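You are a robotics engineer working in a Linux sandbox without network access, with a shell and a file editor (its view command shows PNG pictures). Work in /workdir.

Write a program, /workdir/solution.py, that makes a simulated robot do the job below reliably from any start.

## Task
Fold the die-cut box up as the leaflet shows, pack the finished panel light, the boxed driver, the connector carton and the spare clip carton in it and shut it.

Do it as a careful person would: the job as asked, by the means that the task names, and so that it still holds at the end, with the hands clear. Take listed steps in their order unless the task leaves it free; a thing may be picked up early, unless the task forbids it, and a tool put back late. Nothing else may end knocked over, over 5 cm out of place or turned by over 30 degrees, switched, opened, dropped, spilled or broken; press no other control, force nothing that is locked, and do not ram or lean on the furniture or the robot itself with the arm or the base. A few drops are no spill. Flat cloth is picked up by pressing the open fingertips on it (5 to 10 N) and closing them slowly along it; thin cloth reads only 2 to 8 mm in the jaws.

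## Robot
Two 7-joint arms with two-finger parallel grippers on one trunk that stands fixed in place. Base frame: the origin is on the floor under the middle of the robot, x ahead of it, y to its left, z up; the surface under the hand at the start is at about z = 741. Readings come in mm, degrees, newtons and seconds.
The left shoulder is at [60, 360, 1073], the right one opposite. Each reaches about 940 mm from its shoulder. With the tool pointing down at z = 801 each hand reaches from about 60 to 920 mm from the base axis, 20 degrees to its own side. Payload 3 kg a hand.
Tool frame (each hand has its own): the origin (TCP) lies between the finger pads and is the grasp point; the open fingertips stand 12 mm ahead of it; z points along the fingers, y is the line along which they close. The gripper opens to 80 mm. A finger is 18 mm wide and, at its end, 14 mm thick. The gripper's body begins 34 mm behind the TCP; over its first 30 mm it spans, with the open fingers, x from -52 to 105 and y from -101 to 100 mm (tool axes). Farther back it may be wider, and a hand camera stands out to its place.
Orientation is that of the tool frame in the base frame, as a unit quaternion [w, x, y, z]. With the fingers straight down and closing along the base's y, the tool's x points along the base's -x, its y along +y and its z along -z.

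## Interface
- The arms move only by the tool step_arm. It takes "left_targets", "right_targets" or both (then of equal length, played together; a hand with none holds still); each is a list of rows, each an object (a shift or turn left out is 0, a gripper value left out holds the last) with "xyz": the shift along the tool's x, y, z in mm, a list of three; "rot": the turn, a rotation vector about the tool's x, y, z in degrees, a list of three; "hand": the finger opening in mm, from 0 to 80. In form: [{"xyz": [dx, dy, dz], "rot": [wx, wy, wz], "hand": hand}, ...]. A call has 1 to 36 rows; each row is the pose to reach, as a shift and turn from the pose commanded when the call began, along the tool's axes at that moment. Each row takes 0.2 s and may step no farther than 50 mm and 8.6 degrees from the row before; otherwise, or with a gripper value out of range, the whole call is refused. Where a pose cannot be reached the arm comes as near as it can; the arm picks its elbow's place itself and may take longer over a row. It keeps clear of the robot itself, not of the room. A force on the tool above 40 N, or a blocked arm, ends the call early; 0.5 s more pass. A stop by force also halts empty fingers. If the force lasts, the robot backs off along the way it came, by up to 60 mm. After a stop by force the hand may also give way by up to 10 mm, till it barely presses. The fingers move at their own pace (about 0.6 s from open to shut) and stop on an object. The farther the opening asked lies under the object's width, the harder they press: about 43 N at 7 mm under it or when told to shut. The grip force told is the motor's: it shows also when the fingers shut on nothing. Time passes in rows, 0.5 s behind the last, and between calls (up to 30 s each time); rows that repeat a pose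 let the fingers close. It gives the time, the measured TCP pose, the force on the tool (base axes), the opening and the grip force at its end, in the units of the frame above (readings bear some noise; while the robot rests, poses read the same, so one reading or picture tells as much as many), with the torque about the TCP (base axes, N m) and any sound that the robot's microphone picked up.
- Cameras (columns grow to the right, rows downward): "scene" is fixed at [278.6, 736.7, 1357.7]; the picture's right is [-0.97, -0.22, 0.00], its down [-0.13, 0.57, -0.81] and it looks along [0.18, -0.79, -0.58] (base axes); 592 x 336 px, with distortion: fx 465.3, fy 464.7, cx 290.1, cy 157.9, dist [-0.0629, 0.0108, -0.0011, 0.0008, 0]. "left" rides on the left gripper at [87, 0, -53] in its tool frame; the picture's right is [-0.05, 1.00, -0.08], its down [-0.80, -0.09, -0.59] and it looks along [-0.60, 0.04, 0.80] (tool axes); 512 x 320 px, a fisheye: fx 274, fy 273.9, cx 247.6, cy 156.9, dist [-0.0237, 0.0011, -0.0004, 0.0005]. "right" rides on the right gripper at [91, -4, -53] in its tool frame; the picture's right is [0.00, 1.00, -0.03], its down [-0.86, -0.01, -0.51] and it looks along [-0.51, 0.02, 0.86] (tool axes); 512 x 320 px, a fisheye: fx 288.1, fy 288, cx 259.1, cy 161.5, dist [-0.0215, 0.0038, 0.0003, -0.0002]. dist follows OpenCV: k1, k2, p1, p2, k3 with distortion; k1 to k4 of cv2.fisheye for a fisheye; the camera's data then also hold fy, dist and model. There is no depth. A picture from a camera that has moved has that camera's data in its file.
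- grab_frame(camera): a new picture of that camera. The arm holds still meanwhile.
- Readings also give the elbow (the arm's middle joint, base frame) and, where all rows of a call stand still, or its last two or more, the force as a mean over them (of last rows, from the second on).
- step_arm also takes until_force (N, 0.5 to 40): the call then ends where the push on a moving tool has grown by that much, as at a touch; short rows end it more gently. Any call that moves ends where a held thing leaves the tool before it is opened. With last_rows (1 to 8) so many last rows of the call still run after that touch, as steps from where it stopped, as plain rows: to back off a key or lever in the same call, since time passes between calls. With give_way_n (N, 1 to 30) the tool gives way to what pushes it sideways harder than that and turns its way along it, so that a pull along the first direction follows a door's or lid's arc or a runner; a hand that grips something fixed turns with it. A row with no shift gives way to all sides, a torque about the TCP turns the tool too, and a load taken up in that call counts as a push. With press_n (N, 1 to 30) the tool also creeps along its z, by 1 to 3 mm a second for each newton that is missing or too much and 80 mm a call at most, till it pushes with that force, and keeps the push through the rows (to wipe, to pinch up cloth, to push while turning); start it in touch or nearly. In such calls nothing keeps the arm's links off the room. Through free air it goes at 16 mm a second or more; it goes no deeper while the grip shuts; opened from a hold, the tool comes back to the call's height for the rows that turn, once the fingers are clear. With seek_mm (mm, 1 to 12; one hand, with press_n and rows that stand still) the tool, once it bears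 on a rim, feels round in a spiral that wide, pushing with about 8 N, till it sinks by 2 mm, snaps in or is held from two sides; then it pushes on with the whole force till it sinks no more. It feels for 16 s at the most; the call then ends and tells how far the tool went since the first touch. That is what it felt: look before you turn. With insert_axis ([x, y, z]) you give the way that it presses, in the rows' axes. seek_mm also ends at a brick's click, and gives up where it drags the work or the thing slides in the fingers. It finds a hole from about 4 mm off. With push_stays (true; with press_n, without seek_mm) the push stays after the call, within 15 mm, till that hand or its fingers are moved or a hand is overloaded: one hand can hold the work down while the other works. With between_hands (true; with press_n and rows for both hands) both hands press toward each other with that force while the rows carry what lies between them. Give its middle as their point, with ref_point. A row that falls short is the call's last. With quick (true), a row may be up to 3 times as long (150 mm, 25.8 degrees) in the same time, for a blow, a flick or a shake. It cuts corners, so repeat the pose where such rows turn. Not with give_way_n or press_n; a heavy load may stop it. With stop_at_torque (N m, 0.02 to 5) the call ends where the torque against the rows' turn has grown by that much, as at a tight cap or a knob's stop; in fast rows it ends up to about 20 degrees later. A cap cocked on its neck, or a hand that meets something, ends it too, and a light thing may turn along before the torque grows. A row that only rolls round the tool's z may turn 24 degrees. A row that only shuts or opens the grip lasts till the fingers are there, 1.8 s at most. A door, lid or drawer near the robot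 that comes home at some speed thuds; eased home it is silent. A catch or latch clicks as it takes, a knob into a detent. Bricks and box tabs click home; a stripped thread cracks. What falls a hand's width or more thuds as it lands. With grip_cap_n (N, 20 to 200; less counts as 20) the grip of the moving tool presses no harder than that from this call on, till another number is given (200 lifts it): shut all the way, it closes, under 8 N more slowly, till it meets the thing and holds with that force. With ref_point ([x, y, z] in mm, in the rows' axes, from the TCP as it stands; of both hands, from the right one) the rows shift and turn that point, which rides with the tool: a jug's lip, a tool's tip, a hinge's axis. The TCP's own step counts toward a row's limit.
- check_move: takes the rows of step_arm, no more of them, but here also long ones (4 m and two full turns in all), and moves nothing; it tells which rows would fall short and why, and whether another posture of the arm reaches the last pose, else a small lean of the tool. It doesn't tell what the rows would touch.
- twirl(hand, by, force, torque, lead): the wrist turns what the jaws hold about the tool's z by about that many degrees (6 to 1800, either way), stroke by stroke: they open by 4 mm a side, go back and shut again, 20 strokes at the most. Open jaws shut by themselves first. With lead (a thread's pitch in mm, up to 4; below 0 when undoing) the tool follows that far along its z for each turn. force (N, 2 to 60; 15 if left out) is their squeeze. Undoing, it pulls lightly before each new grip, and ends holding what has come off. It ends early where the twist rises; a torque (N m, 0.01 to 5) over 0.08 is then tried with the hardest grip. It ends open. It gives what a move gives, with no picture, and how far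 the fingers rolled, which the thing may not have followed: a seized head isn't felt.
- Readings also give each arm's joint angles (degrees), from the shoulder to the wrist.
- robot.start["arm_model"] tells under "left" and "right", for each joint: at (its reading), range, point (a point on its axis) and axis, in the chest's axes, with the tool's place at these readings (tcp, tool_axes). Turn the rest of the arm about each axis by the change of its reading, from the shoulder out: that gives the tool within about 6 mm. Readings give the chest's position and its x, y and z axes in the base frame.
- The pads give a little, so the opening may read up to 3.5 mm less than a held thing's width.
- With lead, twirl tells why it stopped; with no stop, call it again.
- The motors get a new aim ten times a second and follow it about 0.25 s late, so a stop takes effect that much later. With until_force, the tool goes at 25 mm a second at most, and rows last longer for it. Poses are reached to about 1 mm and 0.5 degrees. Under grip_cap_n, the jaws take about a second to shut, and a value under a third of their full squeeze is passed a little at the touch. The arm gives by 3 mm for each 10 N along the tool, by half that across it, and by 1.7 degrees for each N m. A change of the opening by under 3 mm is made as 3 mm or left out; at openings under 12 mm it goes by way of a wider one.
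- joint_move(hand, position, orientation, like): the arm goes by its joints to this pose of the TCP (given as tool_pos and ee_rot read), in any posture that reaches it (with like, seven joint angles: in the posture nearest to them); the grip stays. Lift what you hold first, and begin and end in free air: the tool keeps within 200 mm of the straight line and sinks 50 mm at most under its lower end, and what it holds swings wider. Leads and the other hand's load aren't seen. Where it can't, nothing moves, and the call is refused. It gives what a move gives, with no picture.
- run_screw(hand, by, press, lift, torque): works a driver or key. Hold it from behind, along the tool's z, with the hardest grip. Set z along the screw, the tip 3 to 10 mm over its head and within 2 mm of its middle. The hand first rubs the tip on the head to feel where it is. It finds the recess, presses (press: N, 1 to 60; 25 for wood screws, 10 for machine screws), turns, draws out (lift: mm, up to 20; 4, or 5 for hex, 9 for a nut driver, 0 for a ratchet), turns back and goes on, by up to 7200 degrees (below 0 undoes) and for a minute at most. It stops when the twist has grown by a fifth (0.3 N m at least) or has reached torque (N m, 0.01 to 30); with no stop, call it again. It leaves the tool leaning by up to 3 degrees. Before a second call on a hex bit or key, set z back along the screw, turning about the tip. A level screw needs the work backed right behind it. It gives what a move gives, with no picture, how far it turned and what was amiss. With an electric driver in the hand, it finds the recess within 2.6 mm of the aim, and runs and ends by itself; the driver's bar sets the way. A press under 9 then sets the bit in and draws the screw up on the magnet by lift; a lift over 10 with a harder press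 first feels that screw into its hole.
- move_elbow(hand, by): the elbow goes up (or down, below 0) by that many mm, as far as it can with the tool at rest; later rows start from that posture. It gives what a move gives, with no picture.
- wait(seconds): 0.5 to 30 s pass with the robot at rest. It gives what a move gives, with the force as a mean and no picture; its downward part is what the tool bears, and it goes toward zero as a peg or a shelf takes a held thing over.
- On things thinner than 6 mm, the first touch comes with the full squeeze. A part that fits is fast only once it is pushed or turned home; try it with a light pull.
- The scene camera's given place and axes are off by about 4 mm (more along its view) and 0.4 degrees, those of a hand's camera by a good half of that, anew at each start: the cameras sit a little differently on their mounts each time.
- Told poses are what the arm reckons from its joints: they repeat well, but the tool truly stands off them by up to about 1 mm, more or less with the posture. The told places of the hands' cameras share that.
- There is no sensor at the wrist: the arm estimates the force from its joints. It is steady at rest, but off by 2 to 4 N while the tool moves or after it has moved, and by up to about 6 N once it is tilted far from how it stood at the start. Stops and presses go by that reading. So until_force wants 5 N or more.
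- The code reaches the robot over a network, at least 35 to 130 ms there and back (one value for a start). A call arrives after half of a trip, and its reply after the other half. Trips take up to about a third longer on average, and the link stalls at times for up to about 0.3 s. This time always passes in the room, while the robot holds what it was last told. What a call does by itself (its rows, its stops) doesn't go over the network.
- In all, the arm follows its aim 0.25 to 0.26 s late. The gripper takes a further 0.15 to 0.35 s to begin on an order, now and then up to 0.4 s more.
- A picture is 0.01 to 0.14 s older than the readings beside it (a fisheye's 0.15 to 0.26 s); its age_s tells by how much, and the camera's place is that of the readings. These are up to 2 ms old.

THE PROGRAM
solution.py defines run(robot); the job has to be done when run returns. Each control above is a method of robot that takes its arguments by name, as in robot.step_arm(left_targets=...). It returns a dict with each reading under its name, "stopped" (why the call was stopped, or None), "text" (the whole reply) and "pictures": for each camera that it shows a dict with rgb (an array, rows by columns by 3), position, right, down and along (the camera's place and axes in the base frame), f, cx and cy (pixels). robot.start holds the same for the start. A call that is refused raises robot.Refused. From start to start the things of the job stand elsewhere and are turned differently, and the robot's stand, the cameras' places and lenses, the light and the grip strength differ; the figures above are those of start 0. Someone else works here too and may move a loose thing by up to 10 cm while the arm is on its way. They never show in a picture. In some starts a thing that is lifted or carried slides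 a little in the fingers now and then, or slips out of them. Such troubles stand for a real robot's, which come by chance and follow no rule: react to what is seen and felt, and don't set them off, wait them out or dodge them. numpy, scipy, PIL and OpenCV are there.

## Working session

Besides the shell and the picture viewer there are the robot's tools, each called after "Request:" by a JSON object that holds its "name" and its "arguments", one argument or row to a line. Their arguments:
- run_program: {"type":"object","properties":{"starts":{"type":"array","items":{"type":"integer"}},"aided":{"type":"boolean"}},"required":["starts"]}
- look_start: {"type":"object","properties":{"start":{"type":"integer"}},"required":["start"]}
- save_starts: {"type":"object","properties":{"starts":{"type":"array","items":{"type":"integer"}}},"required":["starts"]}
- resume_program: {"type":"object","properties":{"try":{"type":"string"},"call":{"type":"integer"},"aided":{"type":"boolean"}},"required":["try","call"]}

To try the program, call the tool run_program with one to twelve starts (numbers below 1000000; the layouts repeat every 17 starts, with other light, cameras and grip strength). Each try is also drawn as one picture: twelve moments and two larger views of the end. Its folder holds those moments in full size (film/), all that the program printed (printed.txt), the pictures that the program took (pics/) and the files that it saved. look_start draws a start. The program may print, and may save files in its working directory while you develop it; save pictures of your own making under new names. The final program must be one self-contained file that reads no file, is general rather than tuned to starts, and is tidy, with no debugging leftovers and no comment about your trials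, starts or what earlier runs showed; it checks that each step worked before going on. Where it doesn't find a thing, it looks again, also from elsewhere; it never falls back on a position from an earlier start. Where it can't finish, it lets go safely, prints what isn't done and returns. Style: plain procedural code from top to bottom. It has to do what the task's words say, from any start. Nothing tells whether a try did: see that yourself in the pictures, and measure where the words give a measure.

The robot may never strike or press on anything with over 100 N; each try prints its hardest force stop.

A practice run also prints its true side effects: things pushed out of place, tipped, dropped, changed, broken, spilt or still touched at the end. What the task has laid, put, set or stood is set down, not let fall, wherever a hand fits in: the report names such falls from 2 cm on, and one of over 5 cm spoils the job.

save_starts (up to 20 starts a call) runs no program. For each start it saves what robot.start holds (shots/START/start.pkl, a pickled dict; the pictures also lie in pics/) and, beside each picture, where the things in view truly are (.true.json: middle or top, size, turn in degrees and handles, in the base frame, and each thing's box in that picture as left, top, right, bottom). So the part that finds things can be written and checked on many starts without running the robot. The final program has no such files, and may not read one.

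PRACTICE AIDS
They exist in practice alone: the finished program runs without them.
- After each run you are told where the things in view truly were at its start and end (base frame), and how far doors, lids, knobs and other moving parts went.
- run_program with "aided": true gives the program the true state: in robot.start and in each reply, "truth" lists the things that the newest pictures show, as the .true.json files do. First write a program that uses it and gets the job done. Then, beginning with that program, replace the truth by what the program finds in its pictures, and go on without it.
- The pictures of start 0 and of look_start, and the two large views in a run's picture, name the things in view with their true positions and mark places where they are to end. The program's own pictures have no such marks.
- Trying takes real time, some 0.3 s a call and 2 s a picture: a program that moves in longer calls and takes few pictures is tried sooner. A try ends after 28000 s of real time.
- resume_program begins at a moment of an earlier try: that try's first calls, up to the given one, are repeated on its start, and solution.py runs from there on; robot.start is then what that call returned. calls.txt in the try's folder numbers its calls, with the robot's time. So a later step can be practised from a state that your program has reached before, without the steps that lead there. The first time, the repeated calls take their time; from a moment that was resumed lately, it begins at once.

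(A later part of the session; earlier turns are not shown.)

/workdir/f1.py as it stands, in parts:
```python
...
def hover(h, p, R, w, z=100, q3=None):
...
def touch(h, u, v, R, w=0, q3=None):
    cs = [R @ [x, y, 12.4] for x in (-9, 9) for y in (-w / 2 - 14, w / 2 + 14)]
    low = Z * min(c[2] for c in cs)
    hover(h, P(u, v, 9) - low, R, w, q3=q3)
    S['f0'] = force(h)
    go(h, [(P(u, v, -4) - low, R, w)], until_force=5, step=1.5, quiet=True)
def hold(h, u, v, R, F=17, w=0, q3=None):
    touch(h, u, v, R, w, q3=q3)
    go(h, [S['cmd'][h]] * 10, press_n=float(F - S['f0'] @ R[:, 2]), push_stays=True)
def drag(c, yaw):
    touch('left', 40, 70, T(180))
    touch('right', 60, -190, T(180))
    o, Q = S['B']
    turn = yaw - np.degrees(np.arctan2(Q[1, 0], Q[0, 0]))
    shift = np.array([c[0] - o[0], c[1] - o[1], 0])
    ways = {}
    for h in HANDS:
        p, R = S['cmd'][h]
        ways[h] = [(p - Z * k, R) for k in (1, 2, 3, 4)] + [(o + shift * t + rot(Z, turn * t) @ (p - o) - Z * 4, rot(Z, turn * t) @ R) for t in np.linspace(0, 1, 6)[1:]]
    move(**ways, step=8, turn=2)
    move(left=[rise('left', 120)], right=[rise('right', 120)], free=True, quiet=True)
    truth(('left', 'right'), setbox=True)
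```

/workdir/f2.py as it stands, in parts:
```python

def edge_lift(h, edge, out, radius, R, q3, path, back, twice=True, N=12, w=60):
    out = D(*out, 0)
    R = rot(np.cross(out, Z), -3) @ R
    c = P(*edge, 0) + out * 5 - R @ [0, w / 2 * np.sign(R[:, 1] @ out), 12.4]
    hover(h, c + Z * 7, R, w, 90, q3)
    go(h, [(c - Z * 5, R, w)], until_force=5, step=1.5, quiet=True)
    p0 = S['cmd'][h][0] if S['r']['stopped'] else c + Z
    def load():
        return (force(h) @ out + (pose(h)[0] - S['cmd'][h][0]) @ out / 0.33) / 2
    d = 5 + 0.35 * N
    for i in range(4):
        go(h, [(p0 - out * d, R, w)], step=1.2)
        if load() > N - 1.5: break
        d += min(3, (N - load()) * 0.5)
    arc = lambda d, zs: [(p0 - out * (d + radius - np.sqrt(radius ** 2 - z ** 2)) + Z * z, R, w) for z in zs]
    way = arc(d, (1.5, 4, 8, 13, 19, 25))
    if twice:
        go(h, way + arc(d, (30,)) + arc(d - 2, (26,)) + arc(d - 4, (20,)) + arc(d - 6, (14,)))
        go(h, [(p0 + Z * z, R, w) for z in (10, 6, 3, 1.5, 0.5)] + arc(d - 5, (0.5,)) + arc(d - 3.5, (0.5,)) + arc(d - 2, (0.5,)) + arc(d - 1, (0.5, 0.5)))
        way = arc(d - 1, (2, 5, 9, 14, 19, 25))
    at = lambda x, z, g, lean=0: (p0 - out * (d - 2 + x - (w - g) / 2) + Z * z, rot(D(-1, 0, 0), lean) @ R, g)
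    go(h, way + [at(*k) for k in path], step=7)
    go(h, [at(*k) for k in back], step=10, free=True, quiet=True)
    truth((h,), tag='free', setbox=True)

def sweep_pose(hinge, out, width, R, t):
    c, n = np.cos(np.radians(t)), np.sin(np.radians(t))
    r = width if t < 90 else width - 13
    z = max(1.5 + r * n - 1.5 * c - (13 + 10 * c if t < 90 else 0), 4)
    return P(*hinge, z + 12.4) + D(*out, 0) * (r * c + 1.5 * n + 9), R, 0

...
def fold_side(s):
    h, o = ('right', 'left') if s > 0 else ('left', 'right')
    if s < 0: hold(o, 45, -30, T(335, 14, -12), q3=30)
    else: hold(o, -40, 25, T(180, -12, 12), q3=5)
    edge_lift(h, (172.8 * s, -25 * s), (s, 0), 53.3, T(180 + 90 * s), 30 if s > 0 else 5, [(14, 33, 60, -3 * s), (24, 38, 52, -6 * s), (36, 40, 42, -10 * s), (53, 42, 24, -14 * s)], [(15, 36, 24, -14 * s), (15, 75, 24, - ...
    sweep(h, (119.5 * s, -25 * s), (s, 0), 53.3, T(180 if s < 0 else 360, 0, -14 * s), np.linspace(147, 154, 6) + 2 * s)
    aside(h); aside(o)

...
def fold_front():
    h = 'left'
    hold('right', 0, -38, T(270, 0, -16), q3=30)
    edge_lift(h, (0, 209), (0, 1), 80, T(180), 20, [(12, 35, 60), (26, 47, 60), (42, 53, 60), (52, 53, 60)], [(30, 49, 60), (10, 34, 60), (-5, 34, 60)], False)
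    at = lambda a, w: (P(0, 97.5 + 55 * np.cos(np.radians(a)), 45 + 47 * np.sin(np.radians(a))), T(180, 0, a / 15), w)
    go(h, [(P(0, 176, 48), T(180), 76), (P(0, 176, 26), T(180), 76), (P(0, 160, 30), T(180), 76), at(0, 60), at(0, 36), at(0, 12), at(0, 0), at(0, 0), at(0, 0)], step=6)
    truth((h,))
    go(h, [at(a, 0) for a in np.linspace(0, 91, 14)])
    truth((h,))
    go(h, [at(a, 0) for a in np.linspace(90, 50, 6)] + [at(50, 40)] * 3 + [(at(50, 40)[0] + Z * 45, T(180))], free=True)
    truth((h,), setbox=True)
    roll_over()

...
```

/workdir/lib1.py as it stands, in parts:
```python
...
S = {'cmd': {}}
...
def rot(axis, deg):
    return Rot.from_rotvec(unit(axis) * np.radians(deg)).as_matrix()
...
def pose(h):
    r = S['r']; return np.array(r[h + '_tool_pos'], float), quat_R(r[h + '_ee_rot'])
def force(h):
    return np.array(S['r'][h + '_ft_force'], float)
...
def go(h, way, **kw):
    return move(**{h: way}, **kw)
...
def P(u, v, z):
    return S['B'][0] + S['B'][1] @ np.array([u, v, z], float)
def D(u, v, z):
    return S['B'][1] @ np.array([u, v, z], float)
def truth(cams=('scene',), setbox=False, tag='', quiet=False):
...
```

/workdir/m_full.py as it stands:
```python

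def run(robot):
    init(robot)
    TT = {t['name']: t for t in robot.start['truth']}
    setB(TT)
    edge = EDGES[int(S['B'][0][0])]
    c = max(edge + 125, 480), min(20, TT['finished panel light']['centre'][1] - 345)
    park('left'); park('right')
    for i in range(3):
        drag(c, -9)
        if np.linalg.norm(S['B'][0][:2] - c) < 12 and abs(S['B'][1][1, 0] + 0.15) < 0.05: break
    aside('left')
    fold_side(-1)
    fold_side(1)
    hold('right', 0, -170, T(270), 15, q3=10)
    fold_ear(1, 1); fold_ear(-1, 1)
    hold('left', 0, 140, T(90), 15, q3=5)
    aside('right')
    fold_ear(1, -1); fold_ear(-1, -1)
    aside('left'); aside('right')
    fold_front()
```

```bash
cd /workdir
python - <<'E'
s=open('f2.py').read()
a=s.index("def edge_lift"); b=s.index("def sweep_pose")
s=s[:a]+'''def edge_lift(h, edge, out, radius, R0, q3, first, path, back, w=60):
    out = D(*out, 0)
    R0 = rot(np.cross(out, Z), -3) @ R0
    side = np.sign(R0[:, 1] @ out)
    e = P(*edge, 0)
    def at(x, z, g=w, lean=0):
        R = rot(D(-1, 0, 0), lean) @ R0
        return e - out * x + Z * z - R @ [0, g / 2 * side, 12.4], R, g
    hover(h, *at(-6, 7), 90, q3)
    if go(h, [at(-6, -4)], until_force=5, step=1.5, quiet=True)['stopped']:
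        e[2] += pose(h)[0][2] - at(0, 0)[0][2]
    d = 6
    for attempt in range(6):
        rehold()
        way = [at(-6, -0.7)]
        for i in range(6):
            r = go(h, way + [at(d, -0.7)], step=1.4); way = []
            if r[h + '_grasp_force'] > 6.3 or r['stopped']: break
            d += min(4, (7.2 - r[h + '_grasp_force']) * 1.6)
        if not r['stopped']:
            r = go(h, [at(d + radius - np.sqrt(radius ** 2 - z ** 2), z) for z in (0.5, 2, 4, 6, 8, 10, 12, 14, 16, 18, 20, 22, 25)] + [at(d - 3 + x, z) for x, z in first], step=4)
            if not r['stopped'] and r[h + '_grasp_force'] > 1.2: break
        go(h, [at(-6, 34), at(-6, 6), at(-6, 3), at(-6, 1.5)], step=12, quiet=True)
        d -= 1.5
    else: raise SystemExit
    go(h, [at(d - 4 + k[0], *k[1:]) for k in path], step=7)
    go(h, [at(d - 4 + k[0], *k[1:]) for k in back], step=10, free=True, quiet=True)
    truth((h,), tag='free', setbox=True)
    rehold()

'''+s[b:]
s=s.replace("(172.8 * s, -25 * s), (s, 0)","(172.8 * s, -10 * s), (s, 0)")
s=s.replace("[(14, 33, 60, -3 * s), (24, 38, 52, -6 * s), (36, 40, 42, -10 * s), (53, 42, 24, -14 * s)]","[(14, 32), (24, 38)], [(36, 40, 42, -8 * s), (53, 42, 24, -14 * s)]")
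s=s.replace("[(12, 35, 60), (26, 47, 60), (42, 53, 60), (52, 53, 60)], [(30, 49, 60), (10, 34, 60), (-5, 34, 60)], False)","[(12, 35), (26, 47)], [(42, 53), (52, 54)], [(30, 49), (10, 34), (-8, 34)])")
open('f2.py','w').write(s)
s=open('f1.py').read()
a=s.index("def hold("); b=s.index("def drag")
s=s[:a]+'''def hold(h, u, v, R, F=19, w=0, q3=None):
    touch(h, u, v, R, w, q3=q3)
    S['hold'] = h, F, S['f0'], S['cmd'][h]
    go(h, [S['cmd'][h]] * 10, press_n=float(F - S['f0'] @ R[:, 2]), push_stays=True)
def rehold():
    h, F, f0, (p, R) = S['hold']
    if (force(h) - f0)[2] < 0.6 * F:
        S['cmd'][h] = pose(h)
        go(h, [(p + Z * 5, R)], step=4, quiet=True)
        go(h, [(p - Z * 6, R)], until_force=5, step=1.5, quiet=True)
        go(h, [S['cmd'][h]] * 10, press_n=float(F - f0 @ R[:, 2]), push_stays=True)
'''+s[b:]
open('f1.py','w').write(s)
E
cat lib1.py f1.py f2.py m_full.py > solution.py
```

```text
(no output)
```

Request:
{"name": "run_program", "arguments": {
  "starts": [12],
  "aided": true
}}

```text
start 12: the program ran to its end; ended at 335 s after 167 calls; force stops 3, the hardest at 44 N; side effects: pz box inner is still touched; picture: runs/046_start12/film.png
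truly, at the start (base frame, mm): die-cut box middle [546.0, 13.0, 733.0], turned 170.0 degrees; finished panel light middle [522.0, 382.0, 820.0], turned 4.0 degrees; die-cut box inside top [545.0, 11.0, 734.0], turned 170.0 degrees; boxed driver middle [453.0, -428.0, 742.0], turned -17.0 degrees; connector carton middle [631.0, -510.0, 741.0], turned -179.0 degrees; spare clip carton middle [709.0, -329.0, 741.0], turned -95.0 degrees; die-cut box right side middle [402.0, 37.0, 733.0], turned to 0.0 degrees (shut 90.0, open 0.0); die-cut box right front ear middle [423.0, 159.0, 733.0], turned to 0.0 degrees (shut 90.0, open 0.0); die-cut box front wall middle [567.0, 135.0, 733.0], turned to -0.0 degrees (shut 90.0, open 0.0); die-cut box wall top middle [572.0, 165.0, 733.0], turned to -0.0 degrees (shut 90.0, open 0.0); die-cut box inner wall middle [577.0, 194.0, 733.0], turned to -0.0 degrees (shut 90.0, open 0.0); die-cut box right back ear middle [381.0, -85.0, 733.0], turned to 0.0 degrees (shut 90.0, open 0.0); die-cut box back wall middle [525.0, -110.0, 733.0], turned to -0.0 degrees (shut 90.0, open 0.0); die-cut box lid middle [505.0, -227.0, 733.0], turned to 0.0 degrees (shut 90.0, open 0.0); die-cut box lid flap middle [486.0, -340.0, 733.0], turned to 0.0 degrees (shut 90.0, open 0.0); spring clip middle [450.0, 371.0, 819.0], turned to -0.0 degrees (shut 0.0, open 140.0)
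truly, at the end (base frame, mm): die-cut box middle [487.0, 15.0, 733.0], turned 168.0 degrees; finished panel light middle [522.0, 382.0, 820.0], turned 4.0 degrees; die-cut box inside top [487.0, 14.0, 734.0], turned 168.0 degrees; boxed driver middle [453.0, -428.0, 742.0], turned -17.0 degrees; connector carton middle [631.0, -510.0, 741.0], turned -179.0 degrees; spare clip carton middle [709.0, -329.0, 741.0], turned -95.0 degrees; die-cut box wall top middle [506.0, 106.0, 787.0], turned to 68.8 degrees (shut 90.0, open 0.0); die-cut box inner wall middle [500.0, 78.0, 792.0], turned to 11.4 degrees (shut 90.0, open 0.0); die-cut box front wall middle [507.0, 110.0, 759.0], turned to 91.5 degrees (shut 90.0, open 0.0); die-cut box left front ear middle [596.0, 80.0, 762.0], turned to 105.9 degrees (shut 90.0, open 0.0); die-cut box right front ear middle [413.0, 119.0, 762.0], turned to 104.9 degrees (shut 90.0, open 0.0); die-cut box left side middle [606.0, -10.0, 759.0], turned to 84.4 degrees (shut 90.0, open 0.0); die-cut box right side middle [367.0, 40.0, 759.0], turned to 84.5 degrees (shut 90.0, open 0.0); die-cut box left back ear middle [559.0, -96.0, 762.0], turned to 90.2 degrees (shut 90.0, open 0.0); die-cut box right back ear middle [377.0, -58.0, 762.0], turned to 89.2 degrees (shut 90.0, open 0.0); die-cut box back wall middle [462.0, -106.0, 733.0], turned to 0.0 degrees (shut 90.0, open 0.0)
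truly, parts that move: die-cut box right side turns from 90 (shut) to 0 (open) degrees: 0 at the start, 0 to 147.2 on the way, 84.5 at the end; die-cut box right front ear turns from 90 (shut) to 0 (open) degrees: 0 at the start, -28 to 119.3 on the way, 104.9 at the end; die-cut box front wall turns from 90 (shut) to 0 (open) degrees: -0 at the start, -0 to 93.5 on the way, 91.5 at the end; die-cut box wall top turns from 90 (shut) to 0 (open) degrees: -0 at the start, -0 to 72.5 on the way, 68.8 at the end; die-cut box inner wall turns from 90 (shut) to 0 (open) degrees: -0 at the start, -8.6 to 16.5 on the way, 11.4 at the end; die-cut box right back ear turns from 90 (shut) to 0 (open) degrees: 0 at the start, -28 to 172 on the way, 89.2 at the end; die-cut box back wall turns from 90 (shut) to 0 (open) degrees: -0 at the start, -0.2 to -0 on the way, 0 at the end; die-cut box lid turns from 90 (shut) to 0 (open) degrees: 0 at the start, 0 to 0.2 on the way, -0 at the end
```

```bash
cd /workdir; cat > L.sh <<'E'
#!/bin/bash
d=$(ls -d runs/* | tail -1); echo $d; tr -d ',' < $d/log.txt | sed -e 's/\.0\([] ]\)/\1/g' | cut -c1-${1:-140}
E
./L.sh
```

```text
runs/046_start12
#7 19s l [-24.9 66.8 15.2] e [2.7 0.7 3.9] 0.3 F [5 1 5] w 0 21 o [3 -4 7] 
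#7 19s r [0.1 -193.8 15.5] e [2.6 -0.1 3.7] 0.2 F [3 -4 7] w 0 20 o [5 1 5] 
#10 TRUTH   [([489 19 733] 170 0)]
#16 33s r [45.2 -30 17.3] e [-0.1 0.3 -0.8] 0.7 F [-2 -9 20] w 0 21 o [-1 -1 0] 
#20 45s l [-141.8 10.7 13.4] e [-4.3 0.7 0.1] 0.5 F [-11 1 6] w 61.1 3 o [-1 -8 19] 
#21 46s l [-139.6 11 13.4] e [-6.1 1 0.1] 0.4 F [-15 1 7] w 61.4 4 o [2 -8 20] 
#22 47s l [-135.9 11.8 13.6] e [-6.4 1.8 0.3] 0.5 F [-17 3 6] w 62.4 7 o [5 -6 18] 
#23 52s l [-112.2 10.4 53] e [-3.7 0.4 1] 0.4 F [-10 1 5] w 61.7 4 o [6 -5 18] 
#24 53s l [-100.7 13.2 54.6] e [-2.3 0.1 -0.1] 0.3 F [-4 -1 -1] w 24.4 2 o [7 -6 16] 
#26 TRUTH free rSi=45 [([496 20 733] 170 0)]
#28 63s l [-97.2 23.4 41] e [-0.9 -1.6 2.8] 0.7 F [-8 -2 9] w 0 21 o [6 -5 18] 
#29 66s l [-98.6 23.8 39.4] e [-2.9 -1.2 1.9] 0.7 F [-11 0 7] w 0 21 o [6 -5 18] 
#30 68s l [-97.8 24 38.4] e [-2.6 -1 1.8] 0.7 F [-13 0 9] w 0 21 o [6 -5 18] 
#31 72s l [-98.1 24 37.6] e [-3.4 -1 1.8] 0.7 F [-12 1 9] w 0 21 o [6 -5 18] 
#32 74s l [-97.2 23.4 37.5] e [-3.1 -1.6 2.5] 0.7 F [-12 -3 10] w 0 21 o [6 -5 18] 
#33 77s l [-96.7 24 36.9] e [-3.1 -1 2.8] 0.7 F [-12 1 9] w 0 21 o [6 -5 18] 
#34 TRUTH held rBaEa=-28 rFrEa=-28 rSi=147 [([495 20 733] 170 0)]
#36 TRUTH free rBaEa=-9 rFrEa=-9 rSi=84 [([495 20 733] 170 0)]
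elbow left 30 -14.9
elbow right 45.6 15.4
elbow left -7.6 16.8
#47 98s l [-38.6 24 17] e [0.6 -0.3 -2] 0.1 F [-7 3 19] w 0 21 o [0 -2 1] 
elbow right 5.1 27.4
#52 109s r [140.3 -10.1 14.8] e [2.8 -0.1 0.1] 0.6 F [9 -1 -1] w 61.1 4 o [-7 2 19] 
#53 110s r [138.5 -11.1 15.8] e [5 -1.1 1.1] 0.9 F [12 -1 0] w 61.7 6 o [-8 2 19] 
#54 111s r [137 -11.7 15.9] e [5.8 -1.7 1.2] 0.9 F [14 -1 -1] w 62 7 o [-9 2 19] 
#55 115s r [110.3 -9.4 53.4] e [0.1 0.6 0] 0.3 F [-1 -2 1] w 59.7 0 o [-7 2 19] 
#57 121s r [136.8 -9.9 16] e [4 0.1 1.3] 0.5 F [10 -1 0] w 61.7 5 o [-7 1 19] 
#58 122s r [135.3 -10.8 17] e [6.3 -0.8 2.3] 0.7 F [14 -1 2] w 62.4 6 o [-8 1 19] 
#59 124s r [133.6 -10.6 16.8] e [5.9 -0.6 2.1] 1 F [1 -2 1] w 70 0 o [-1 3 10] STOP in row 2 (left hand): the force on the tool passed its l
#63 131s l [-38 22.6 17.1] e [0.8 -0.4 -2.3] 0.3 F [-7 4 18] w 0 0 o [-1 0 1] 
#64 135s r [133.9 -10.9 17.3] e [4.8 -0.9 2.6] 0.8 F [8 1 0] w 61.7 5 o [-7 4 18] 
#65 136s r [132.6 -11.4 18.3] e [7.3 -1.4 3.6] 1.1 F [12 -2 2] w 62 5 o [-8 4 18] 
#66 138s r [131.7 -12.1 19.2] e [9.5 -2.1 4.5] 1.3 F [17 -3 3] w 63.4 8 o [-9 4 19] 
#67 142s r [103.1 -11.6 53.9] e [1.8 -1.6 0.5] 0.7 F [5 -2 0] w 61.1 2 o [-8 4 19] 
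#68 143s r [93.7 -14.1 56.6] e [2.5 -1 0.5] 0.7 F [5 -2 0] w 24.4 2 o [-8 3 18] 
#70 TRUTH free lSi=49 rBaEa=-9 rFrEa=-9 rSi=87 [([487 19 733] 168 0)]
#72 153s r [98.3 -24.3 41.9] e [3.6 0.7 6] 0.4 F [7 -2 9] w 0 21 o [-6 3 20] 
#73 156s r [98 -24.8 40.7] e [3.8 0.2 5.6] 0.4 F [9 -2 9] w 0 21 o [-6 3 20] 
#74 159s r [97.8 -24.7 40.1] e [4.1 0.3 5.8] 0.4 F [7 -5 11] w 0 21 o [-6 3 20] 
#75 162s r [97.7 -24.9 39.5] e [4.5 0.1 6.1] 0.5 F [11 -2 10] w 0 21 o [-6 3 20] 
#76 165s r [97.4 -24.8 39] e [4.6 0.2 6.5] 0.5 F [8 -2 12] w 0 21 o [-6 3 20] 
#77 168s r [96.7 -24.2 39] e [4.4 0.8 7.3] 0.4 F [6 -3 13] w 0 20 o [-6 3 20] 
#78 TRUTH held lBaEa=-23 lFrEa=-23 lSi=145 rBaEa=-9 rFrEa=-9 rSi=88 [([487 18 733] 168 0)]
#80 TRUTH free lBaEa=-7 lFrEa=-7 lSi=83 rBaEa=-9 rFrEa=-9 rSi=88 [([488 18 733] 168 0)]
elbow right 54 13.7
elbow left 35.7 28.6
#90 189s r [-0.1 -170.3 15.6] e [0 0 -0.1] 0.2 F [-4 -5 15] w 0 21 o [1 0 0] 
#92 195s l [121.1 132.2 41.4] e [-0.5 -0.1 -0] 0.3 F [0 0 1] w 5.6 0 o [-4 -5 15] 
#93 199s l [88.6 75.1 42.7] e [-0.1 -0.2 -0.5] 0.5 F [0 1 0] w 5.6 1 o [-4 -5 16] 
#95 TRUTH free lBaEa=-7 lFrEa=61 lSi=80 rBaEa=-9 [([487 19 733] 168 0)]
#97 207s l [-121.3 132.1 41.6] e [0.3 -0.2 0.2] 0.2 F [-2 0 0] w 5 0 o [-4 -5 15] 
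#98 210s l [-88.7 74.8 43.3] e [0 -0.5 0.1] 0.2 F [0 1 0] w 5 0 o [-4 -4 15] 
#100 TRUTH free lBaEa=-7 rBaEa=-9 rFrEa=60 rSi=83 [([487 19 733] 168 0)]
elbow left 27.7 6.1
#105 223s l [-0.3 140.3 15.1] e [0.2 -0.1 -0.3] 0.1 F [-4 2 14] w 0 21 o [-4 -5 17] 
elbow right 22.4 0.3
#110 232s r [122.2 -133.2 41.8] e [0.6 -0.9 0.4] 0.2 F [1 -1 1] w 4.6 0 o [-5 1 15] 
#111 236s r [89.6 -75.6 43.6] e [0.9 -0.3 0.4] 0.4 F [-3 -2 0] w 4.6 1 o [-5 1 15] 
#115 246s r [121.1 -68 36.2] e [-0.9 -0 0.2] 0.3 F [-3 -2 0] w 8.6 3 o [-5 1 14] 
#117 TRUTH free lBaEa=90 lFrEa=61 lSi=82 rFrEa=60 rSi=83 [([488 19 733] 168 0)]
#119 252s r [-120.8 -132.4 41.2] e [0.8 -0.1 -0.2] 0.4 F [-2 -2 0] w 5.6 0 o [-5 1 15] 
#120 256s r [-87.6 -75 42.9] e [1.1 0.3 -0.3] 0.4 F [0 -3 1] w 5.6 0 o [-5 2 15] 
#124 265s r [-121.8 -67.6 36.2] e [0.2 0.4 0.2] 0.5 F [0 -1 -1] w 8.6 2 o [0 -1 0] STOP in row 2 (left hand): the force on the tool passed i
#126 TRUTH free lFrEa=61 lSi=82 rBaEa=89 rFrEa=60 rSi=83 [([485 19 733] 168 0)]
elbow right 4.2 34.1
#135 284s r [0.8 -37.5 17.2] e [0.5 1 -0.5] 0.3 F [-3 -10 20] w 0 21 o [-1 -2 0] 
elbow left 3.9 20.0
#140 295s l [-0.1 179 14.5] e [-0.1 5.3 0.4] 0.7 F [-1 10 2] w 62.4 5 o [-3 -9 19] 
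#141 297s l [-0.1 178.5 14.3] e [-0.1 8.1 0.2] 0.9 F [0 17 2] w 62.7 9 o [-3 -10 20] 
#142 302s l [0 150.9 63] e [0 3.6 1.2] 0.5 F [0 7 3] w 61.1 4 o [-3 -10 18] 
#143 304s l [0.1 124 72.5] e [0.1 1.7 3.7] 0.7 F [-2 3 8] w 61.1 2 o [-3 -10 18] 
#145 TRUTH free InWa=4 WaTo=33 lBaEa=90 lFrEa=61 lSi=82 rBaEa=89 rFrEa=60 rSi=83 [([485 17 733] 168 0)]
#146 311s l [0.8 153.1 45.9] e [0.8 0.6 0.9] 0.3 F [-2 2 2] w 3 28 o [-3 -9 18] 
#147 TRUTH  FrWa=6 InWa=13 WaTo=70 lBaEa=90 lFrEa=61 lSi=82 rBaEa=89 rFrEa=60 rSi=83 [([486 18 733] 168 0)]
#148 314s l [1 99.5 93.6] e [1 2.9 1.6] 0.7 F [1 6 2] w 3 27 o [-3 -9 18] 
#149 TRUTH  FrWa=91 InWa=-9 WaTo=4 lBaEa=90 lFrEa=92 lSi=71 rBaEa=89 rFrEa=92 rSi=71 [([486 18 733] 168 0)]
#150 317s l [0.8 133.7 125.7] e [0.8 0.8 -0.3] 0.2 F [0 0 -1] w 39.9 0 o [-3 -9 18] 
#151 TRUTH  FrWa=43 WaTo=27 lBaEa=90 lFrEa=67 lSi=71 rBaEa=89 rFrEa=67 rSi=71 [([486 18 733] 168 0)]
#153 322s l [0.7 106.4 78.8] e [0.7 -0.5 1.4] 0.4 F [1 0 1] w 56.4 0 o [-2 -7 17] 
#154 TRUTH  FrWa=90 InWa=6 WaTo=48 lBaEa=90 lFrEa=103 lSi=73 rBaEa=89 rFrEa=103 rSi=73 [([486 18 733] 168 0)]
#155 324s l [0.7 90.8 70.5] e [0.7 -0.6 3.7] 0.6 F [0 -3 9] w 40.3 3 o [-2 -7 18] 
#156 TRUTH  FrWa=92 InWa=9 WaTo=60 lBaEa=90 lFrEa=112 lSi=78 rBaEa=89 rFrEa=112 rSi=78 [([486 18 733] 168 0)]
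#157 325s l [0.9 89.1 67] e [0.9 -1.6 5.2] 0.7 F [-1 -5 13] w 40.6 4 o [-2 -7 20] 
#158 TRUTH  FrWa=92 InWa=10 WaTo=64 lBaEa=90 lFrEa=116 lSi=80 rBaEa=89 rFrEa=115 rSi=80 [([486 18 733] 168 0)]
#159 327s l [1.3 87.8 66] e [1.3 2.6 5.8] 0.7 F [-4 8 15] w 41.9 0 o [-2 -8 20] 
#160 TRUTH  FrWa=94 InWa=12 WaTo=66 lBaEa=90 lFrEa=118 lSi=82 rBaEa=89 rFrEa=118 rSi=82 [([486 18 733] 168 0)]
elbow right 50.2 30.2
#164 334s l [2 84.7 65.7] e [2 0.9 12.9] 1.4 F [-10 5 33] w 40.3 1 o [0 -1 0] 
#165 TRUTH  FrWa=93 InWa=15 WaTo=69 lBaEa=90 lFrEa=119 lSi=84 rBaEa=89 rFrEa=119 rSi=84 [([486 16 733] 168 0)]
#166 335s l [3.5 83.8 68.9] e [3.5 -0.9 22.8] 7.5 F [-2 2 9] w 37 0 o [0 -3 0] STOP in row 3 (left hand): the force on the tool passed its l
#167 TRUTH  FrWa=92 InWa=11 WaTo=69 lBaEa=90 lFrEa=106 lSi=84 rBaEa=89 rFrEa=105 rSi=84 [([487 15 733] 168 0)]
```

```bash
cd /workdir && cat lib1.py
```

```text
import numpy as np, cv2, pickle
from scipy.spatial.transform import Rotation as Rot

S = {'cmd': {}}
np.set_printoptions(suppress=True, precision=1)
def print(*a):
    with open('log.txt', 'a') as f: f.write(' '.join(map(str, a)) + '\n')
HANDS = ('left', 'right')
Z = np.array([0, 0, 1.0])
def quat_R(q):
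    return Rot.from_quat([q[1], q[2], q[3], q[0]]).as_matrix()
def R_quat(R):
    q = Rot.from_matrix(R).as_quat()
    return [float(q[3]), float(q[0]), float(q[1]), float(q[2])]
def unit(v):
    v = np.asarray(v, float); return v / np.linalg.norm(v)
def rot(axis, deg):
    return Rot.from_rotvec(unit(axis) * np.radians(deg)).as_matrix()
def frame(z, x):
    z = unit(z); x = np.asarray(x, float); x = unit(x - z * (x @ z))
    return np.column_stack([x, np.cross(z, x), z])
def pose(h):
    r = S['r']; return np.array(r[h + '_tool_pos'], float), quat_R(r[h + '_ee_rot'])
def force(h):
    return np.array(S['r'][h + '_ft_force'], float)
def init(robot):
    S['robot'] = robot
    S['r'] = robot.start if 'left_tool_pos' in robot.start else robot.wait(seconds=0.5)
    for h in HANDS: S['cmd'][h] = pose(h)
FLIP = np.diag([1.0, -1, -1])
def angles(h, R):
    """(camera azimuth, lean x, lean y) of a tool orientation, degrees"""
    up = -R[:, 2]
    n = np.hypot(up[0], up[1])
    lean = up[:2] / max(n, 1e-9) * np.degrees(np.arctan2(n, up[2]))
    x = Rot.from_rotvec([lean[1], -lean[0], 0], degrees=True).apply(R[:, 0])
    mid = 110 if h == 'left' else 250
    return np.array([(np.degrees(np.arctan2(x[1], x[0])) - mid + 180) % 360 - 180 + mid, *lean])
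def orient(az, lx=0, ly=0):
    return Rot.from_rotvec([-ly, lx, 0], degrees=True).as_matrix() @ rot(Z, az) @ FLIP
def T(az, lu=0, lv=0):
    return S['B'][1] @ orient(az, lu, lv)
def move(left=None, right=None, step=40, turn=8, quiet=False, free=False, **kw):
    """ways: lists of (p, R[, hand]) of equal length"""
    ways = {h: w for h, w in (('left', left), ('right', right)) if w}
    cur = {h: S['cmd'][h] for h in ways}
    dense = {h: [] for h in ways}
    for i in range(len(next(iter(ways.values())))):
        n = 1
        for h, w in ways.items():
            n = max(n, np.linalg.norm(w[i][0] - cur[h][0]) / step, np.linalg.norm(angles(h, w[i][1]) - angles(h, cur[h][1])) / turn)
        n = int(np.ceil(n - 1e-6))
        while True:
            part = {}
            for h, w in ways.items():
                p0, a0, a1 = cur[h][0], angles(h, cur[h][1]), angles(h, w[i][1])
                part[h] = [(p0 + (w[i][0] - p0) * k / n, orient(*(a0 + (a1 - a0) * k / n)), w[i][2] if len(w[i]) > 2 else None) for k in range(n + 1)]
            if all(Rot.from_matrix(a[1].T @ b[1]).magnitude() < np.radians(8.4) for q in part.values() for a, b in zip(q, q[1:])): break
            n += 1
        for h in ways:
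            dense[h] += part[h][1:]; cur[h] = part[h][-1][:2]
    N = len(next(iter(dense.values())))
    for a in range(0, N, 36):
        args = {}
        for h in ways:
            p0, R0 = S['cmd'][h]; rows = []
            for p, R, g in dense[h][a:a + 36]:
                row = {'xyz': (R0.T @ (p - p0)).tolist(), 'rot': Rot.from_matrix(R0.T @ R).as_rotvec(degrees=True).tolist()}
                if g is not None: row['hand'] = float(g)
                rows.append(row)
            args[h + '_targets'] = rows
            S['cmd'][h] = (p, R)
        S['r'] = r = S['robot'].step_arm(**args, **kw); S['n'] = S.get('n', 0) + 1
        for h in ways:
            p1, R1 = pose(h); p, R = S['cmd'][h]
            if not quiet: print(f"#{S['n']} {r['time_s']:.0f}s", h[0], np.round(tobox(p1), 1).tolist(), 'e', np.round(S['B'][1].T @ (p1 - p), 1).tolist(), round(np.degrees(Rot.from_matrix(R1.T @ R).magnitude()), 1), 'F', np.round(S['B'][1].T @ force(h)).astype(int).tolist(), 'w', r[h + '_grip_width'], round(r[h + '_grasp_force']), 'o', np.round(S['B'][1].T @ force('left' if h == 'right' else 'right')).astype(int).tolist(), '' if not r['stopped'] else 'touch' if 'changed by' in r['stopped'] else 'STOP ' + r['stopped'][8:90])
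            if (free and a + 36 >= N) or r['stopped'] or 'press_n' in kw or 'give_way_n' in kw or np.linalg.norm(p1 - p) > 16: S['cmd'][h] = pose(h)
        extra = [l for l in r['text'].split('\n') if not l.startswith(('left_', 'right_', 'time_s', 'chest', 'left joints allow', 'right joints allow', 'stopped in', 'stops so far'))]
        if extra and quiet != 2: print('   TEXT', [e.replace('hand out of reach, approached as far as the arm can', 'OOR') for e in extra])
        r['short'] = 'out of reach' in r['text']
        if r['short']:
            for h in ways: S['cmd'][h] = pose(h)
        if r['stopped'] or r['short']: break
    return r
def go(h, way, **kw):
    return move(**{h: way}, **kw)
def tobox(p):
    return S['B'][1].T @ (p - S['B'][0])
def P(u, v, z):
    return S['B'][0] + S['B'][1] @ np.array([u, v, z], float)
def D(u, v, z):
    return S['B'][1] @ np.array([u, v, z], float)
def truth(cams=('scene',), setbox=False, tag='', quiet=False):
    TT = {}
    for c in cams:
        S['n'] = S.get('n', 0) + 1
        for t in S['robot'].grab_frame(camera=c).get('truth', []): TT[t['name']] = t
    short = lambda n: ''.join(w[0] if w in ('left', 'right') else w[:2].title() for w in n[12:].split())
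    if not quiet: print(f"#{S['n']} TRUTH", tag, ' '.join(sorted(f"{short(n)}={t['now']:.0f}" for n, t in TT.items() if 'now' in t and n.startswith('die') and abs(t['now'])>1.5)), [(t['centre'], t['yaw'], t['tilt']) for n, t in TT.items() if n == 'die-cut box'])
    if setbox and 'die-cut box' in TT: setB(TT)
    return TT
def setB(TT):
    b = TT['die-cut box']; c = np.array(b['centre']); c[2] = S.get('zt', b['foot_top_z'][0])
    S['B'] = (c, rot(Z, b['yaw'] - 180))
def cam_mount(h):
    if ('mount', h) not in S:
        p, R = pose(h); c = S['robot'].grab_frame(camera=h)['pictures'][h]
        u, _, vt = np.linalg.svd(R.T @ np.column_stack([c['right'], c['down'], c['along']]))
        S['mount', h] = R.T @ (c['position'] - p), u @ vt
    return S['mount', h]
def view(h, eye, at, down):
    cp, cR = cam_mount(h)
    z = unit(np.array(at, float) - eye); y = np.array(down, float); y = unit(y - z * (y @ z))
    R = np.column_stack([np.cross(y, z), y, z]) @ cR.T
    return np.array(eye) - R @ cp, R
def st(h):
    p, R = pose(h); print('    ', h, np.round(tobox(p), 1), 'F', np.round(S['B'][1].T @ force(h), 1))
```

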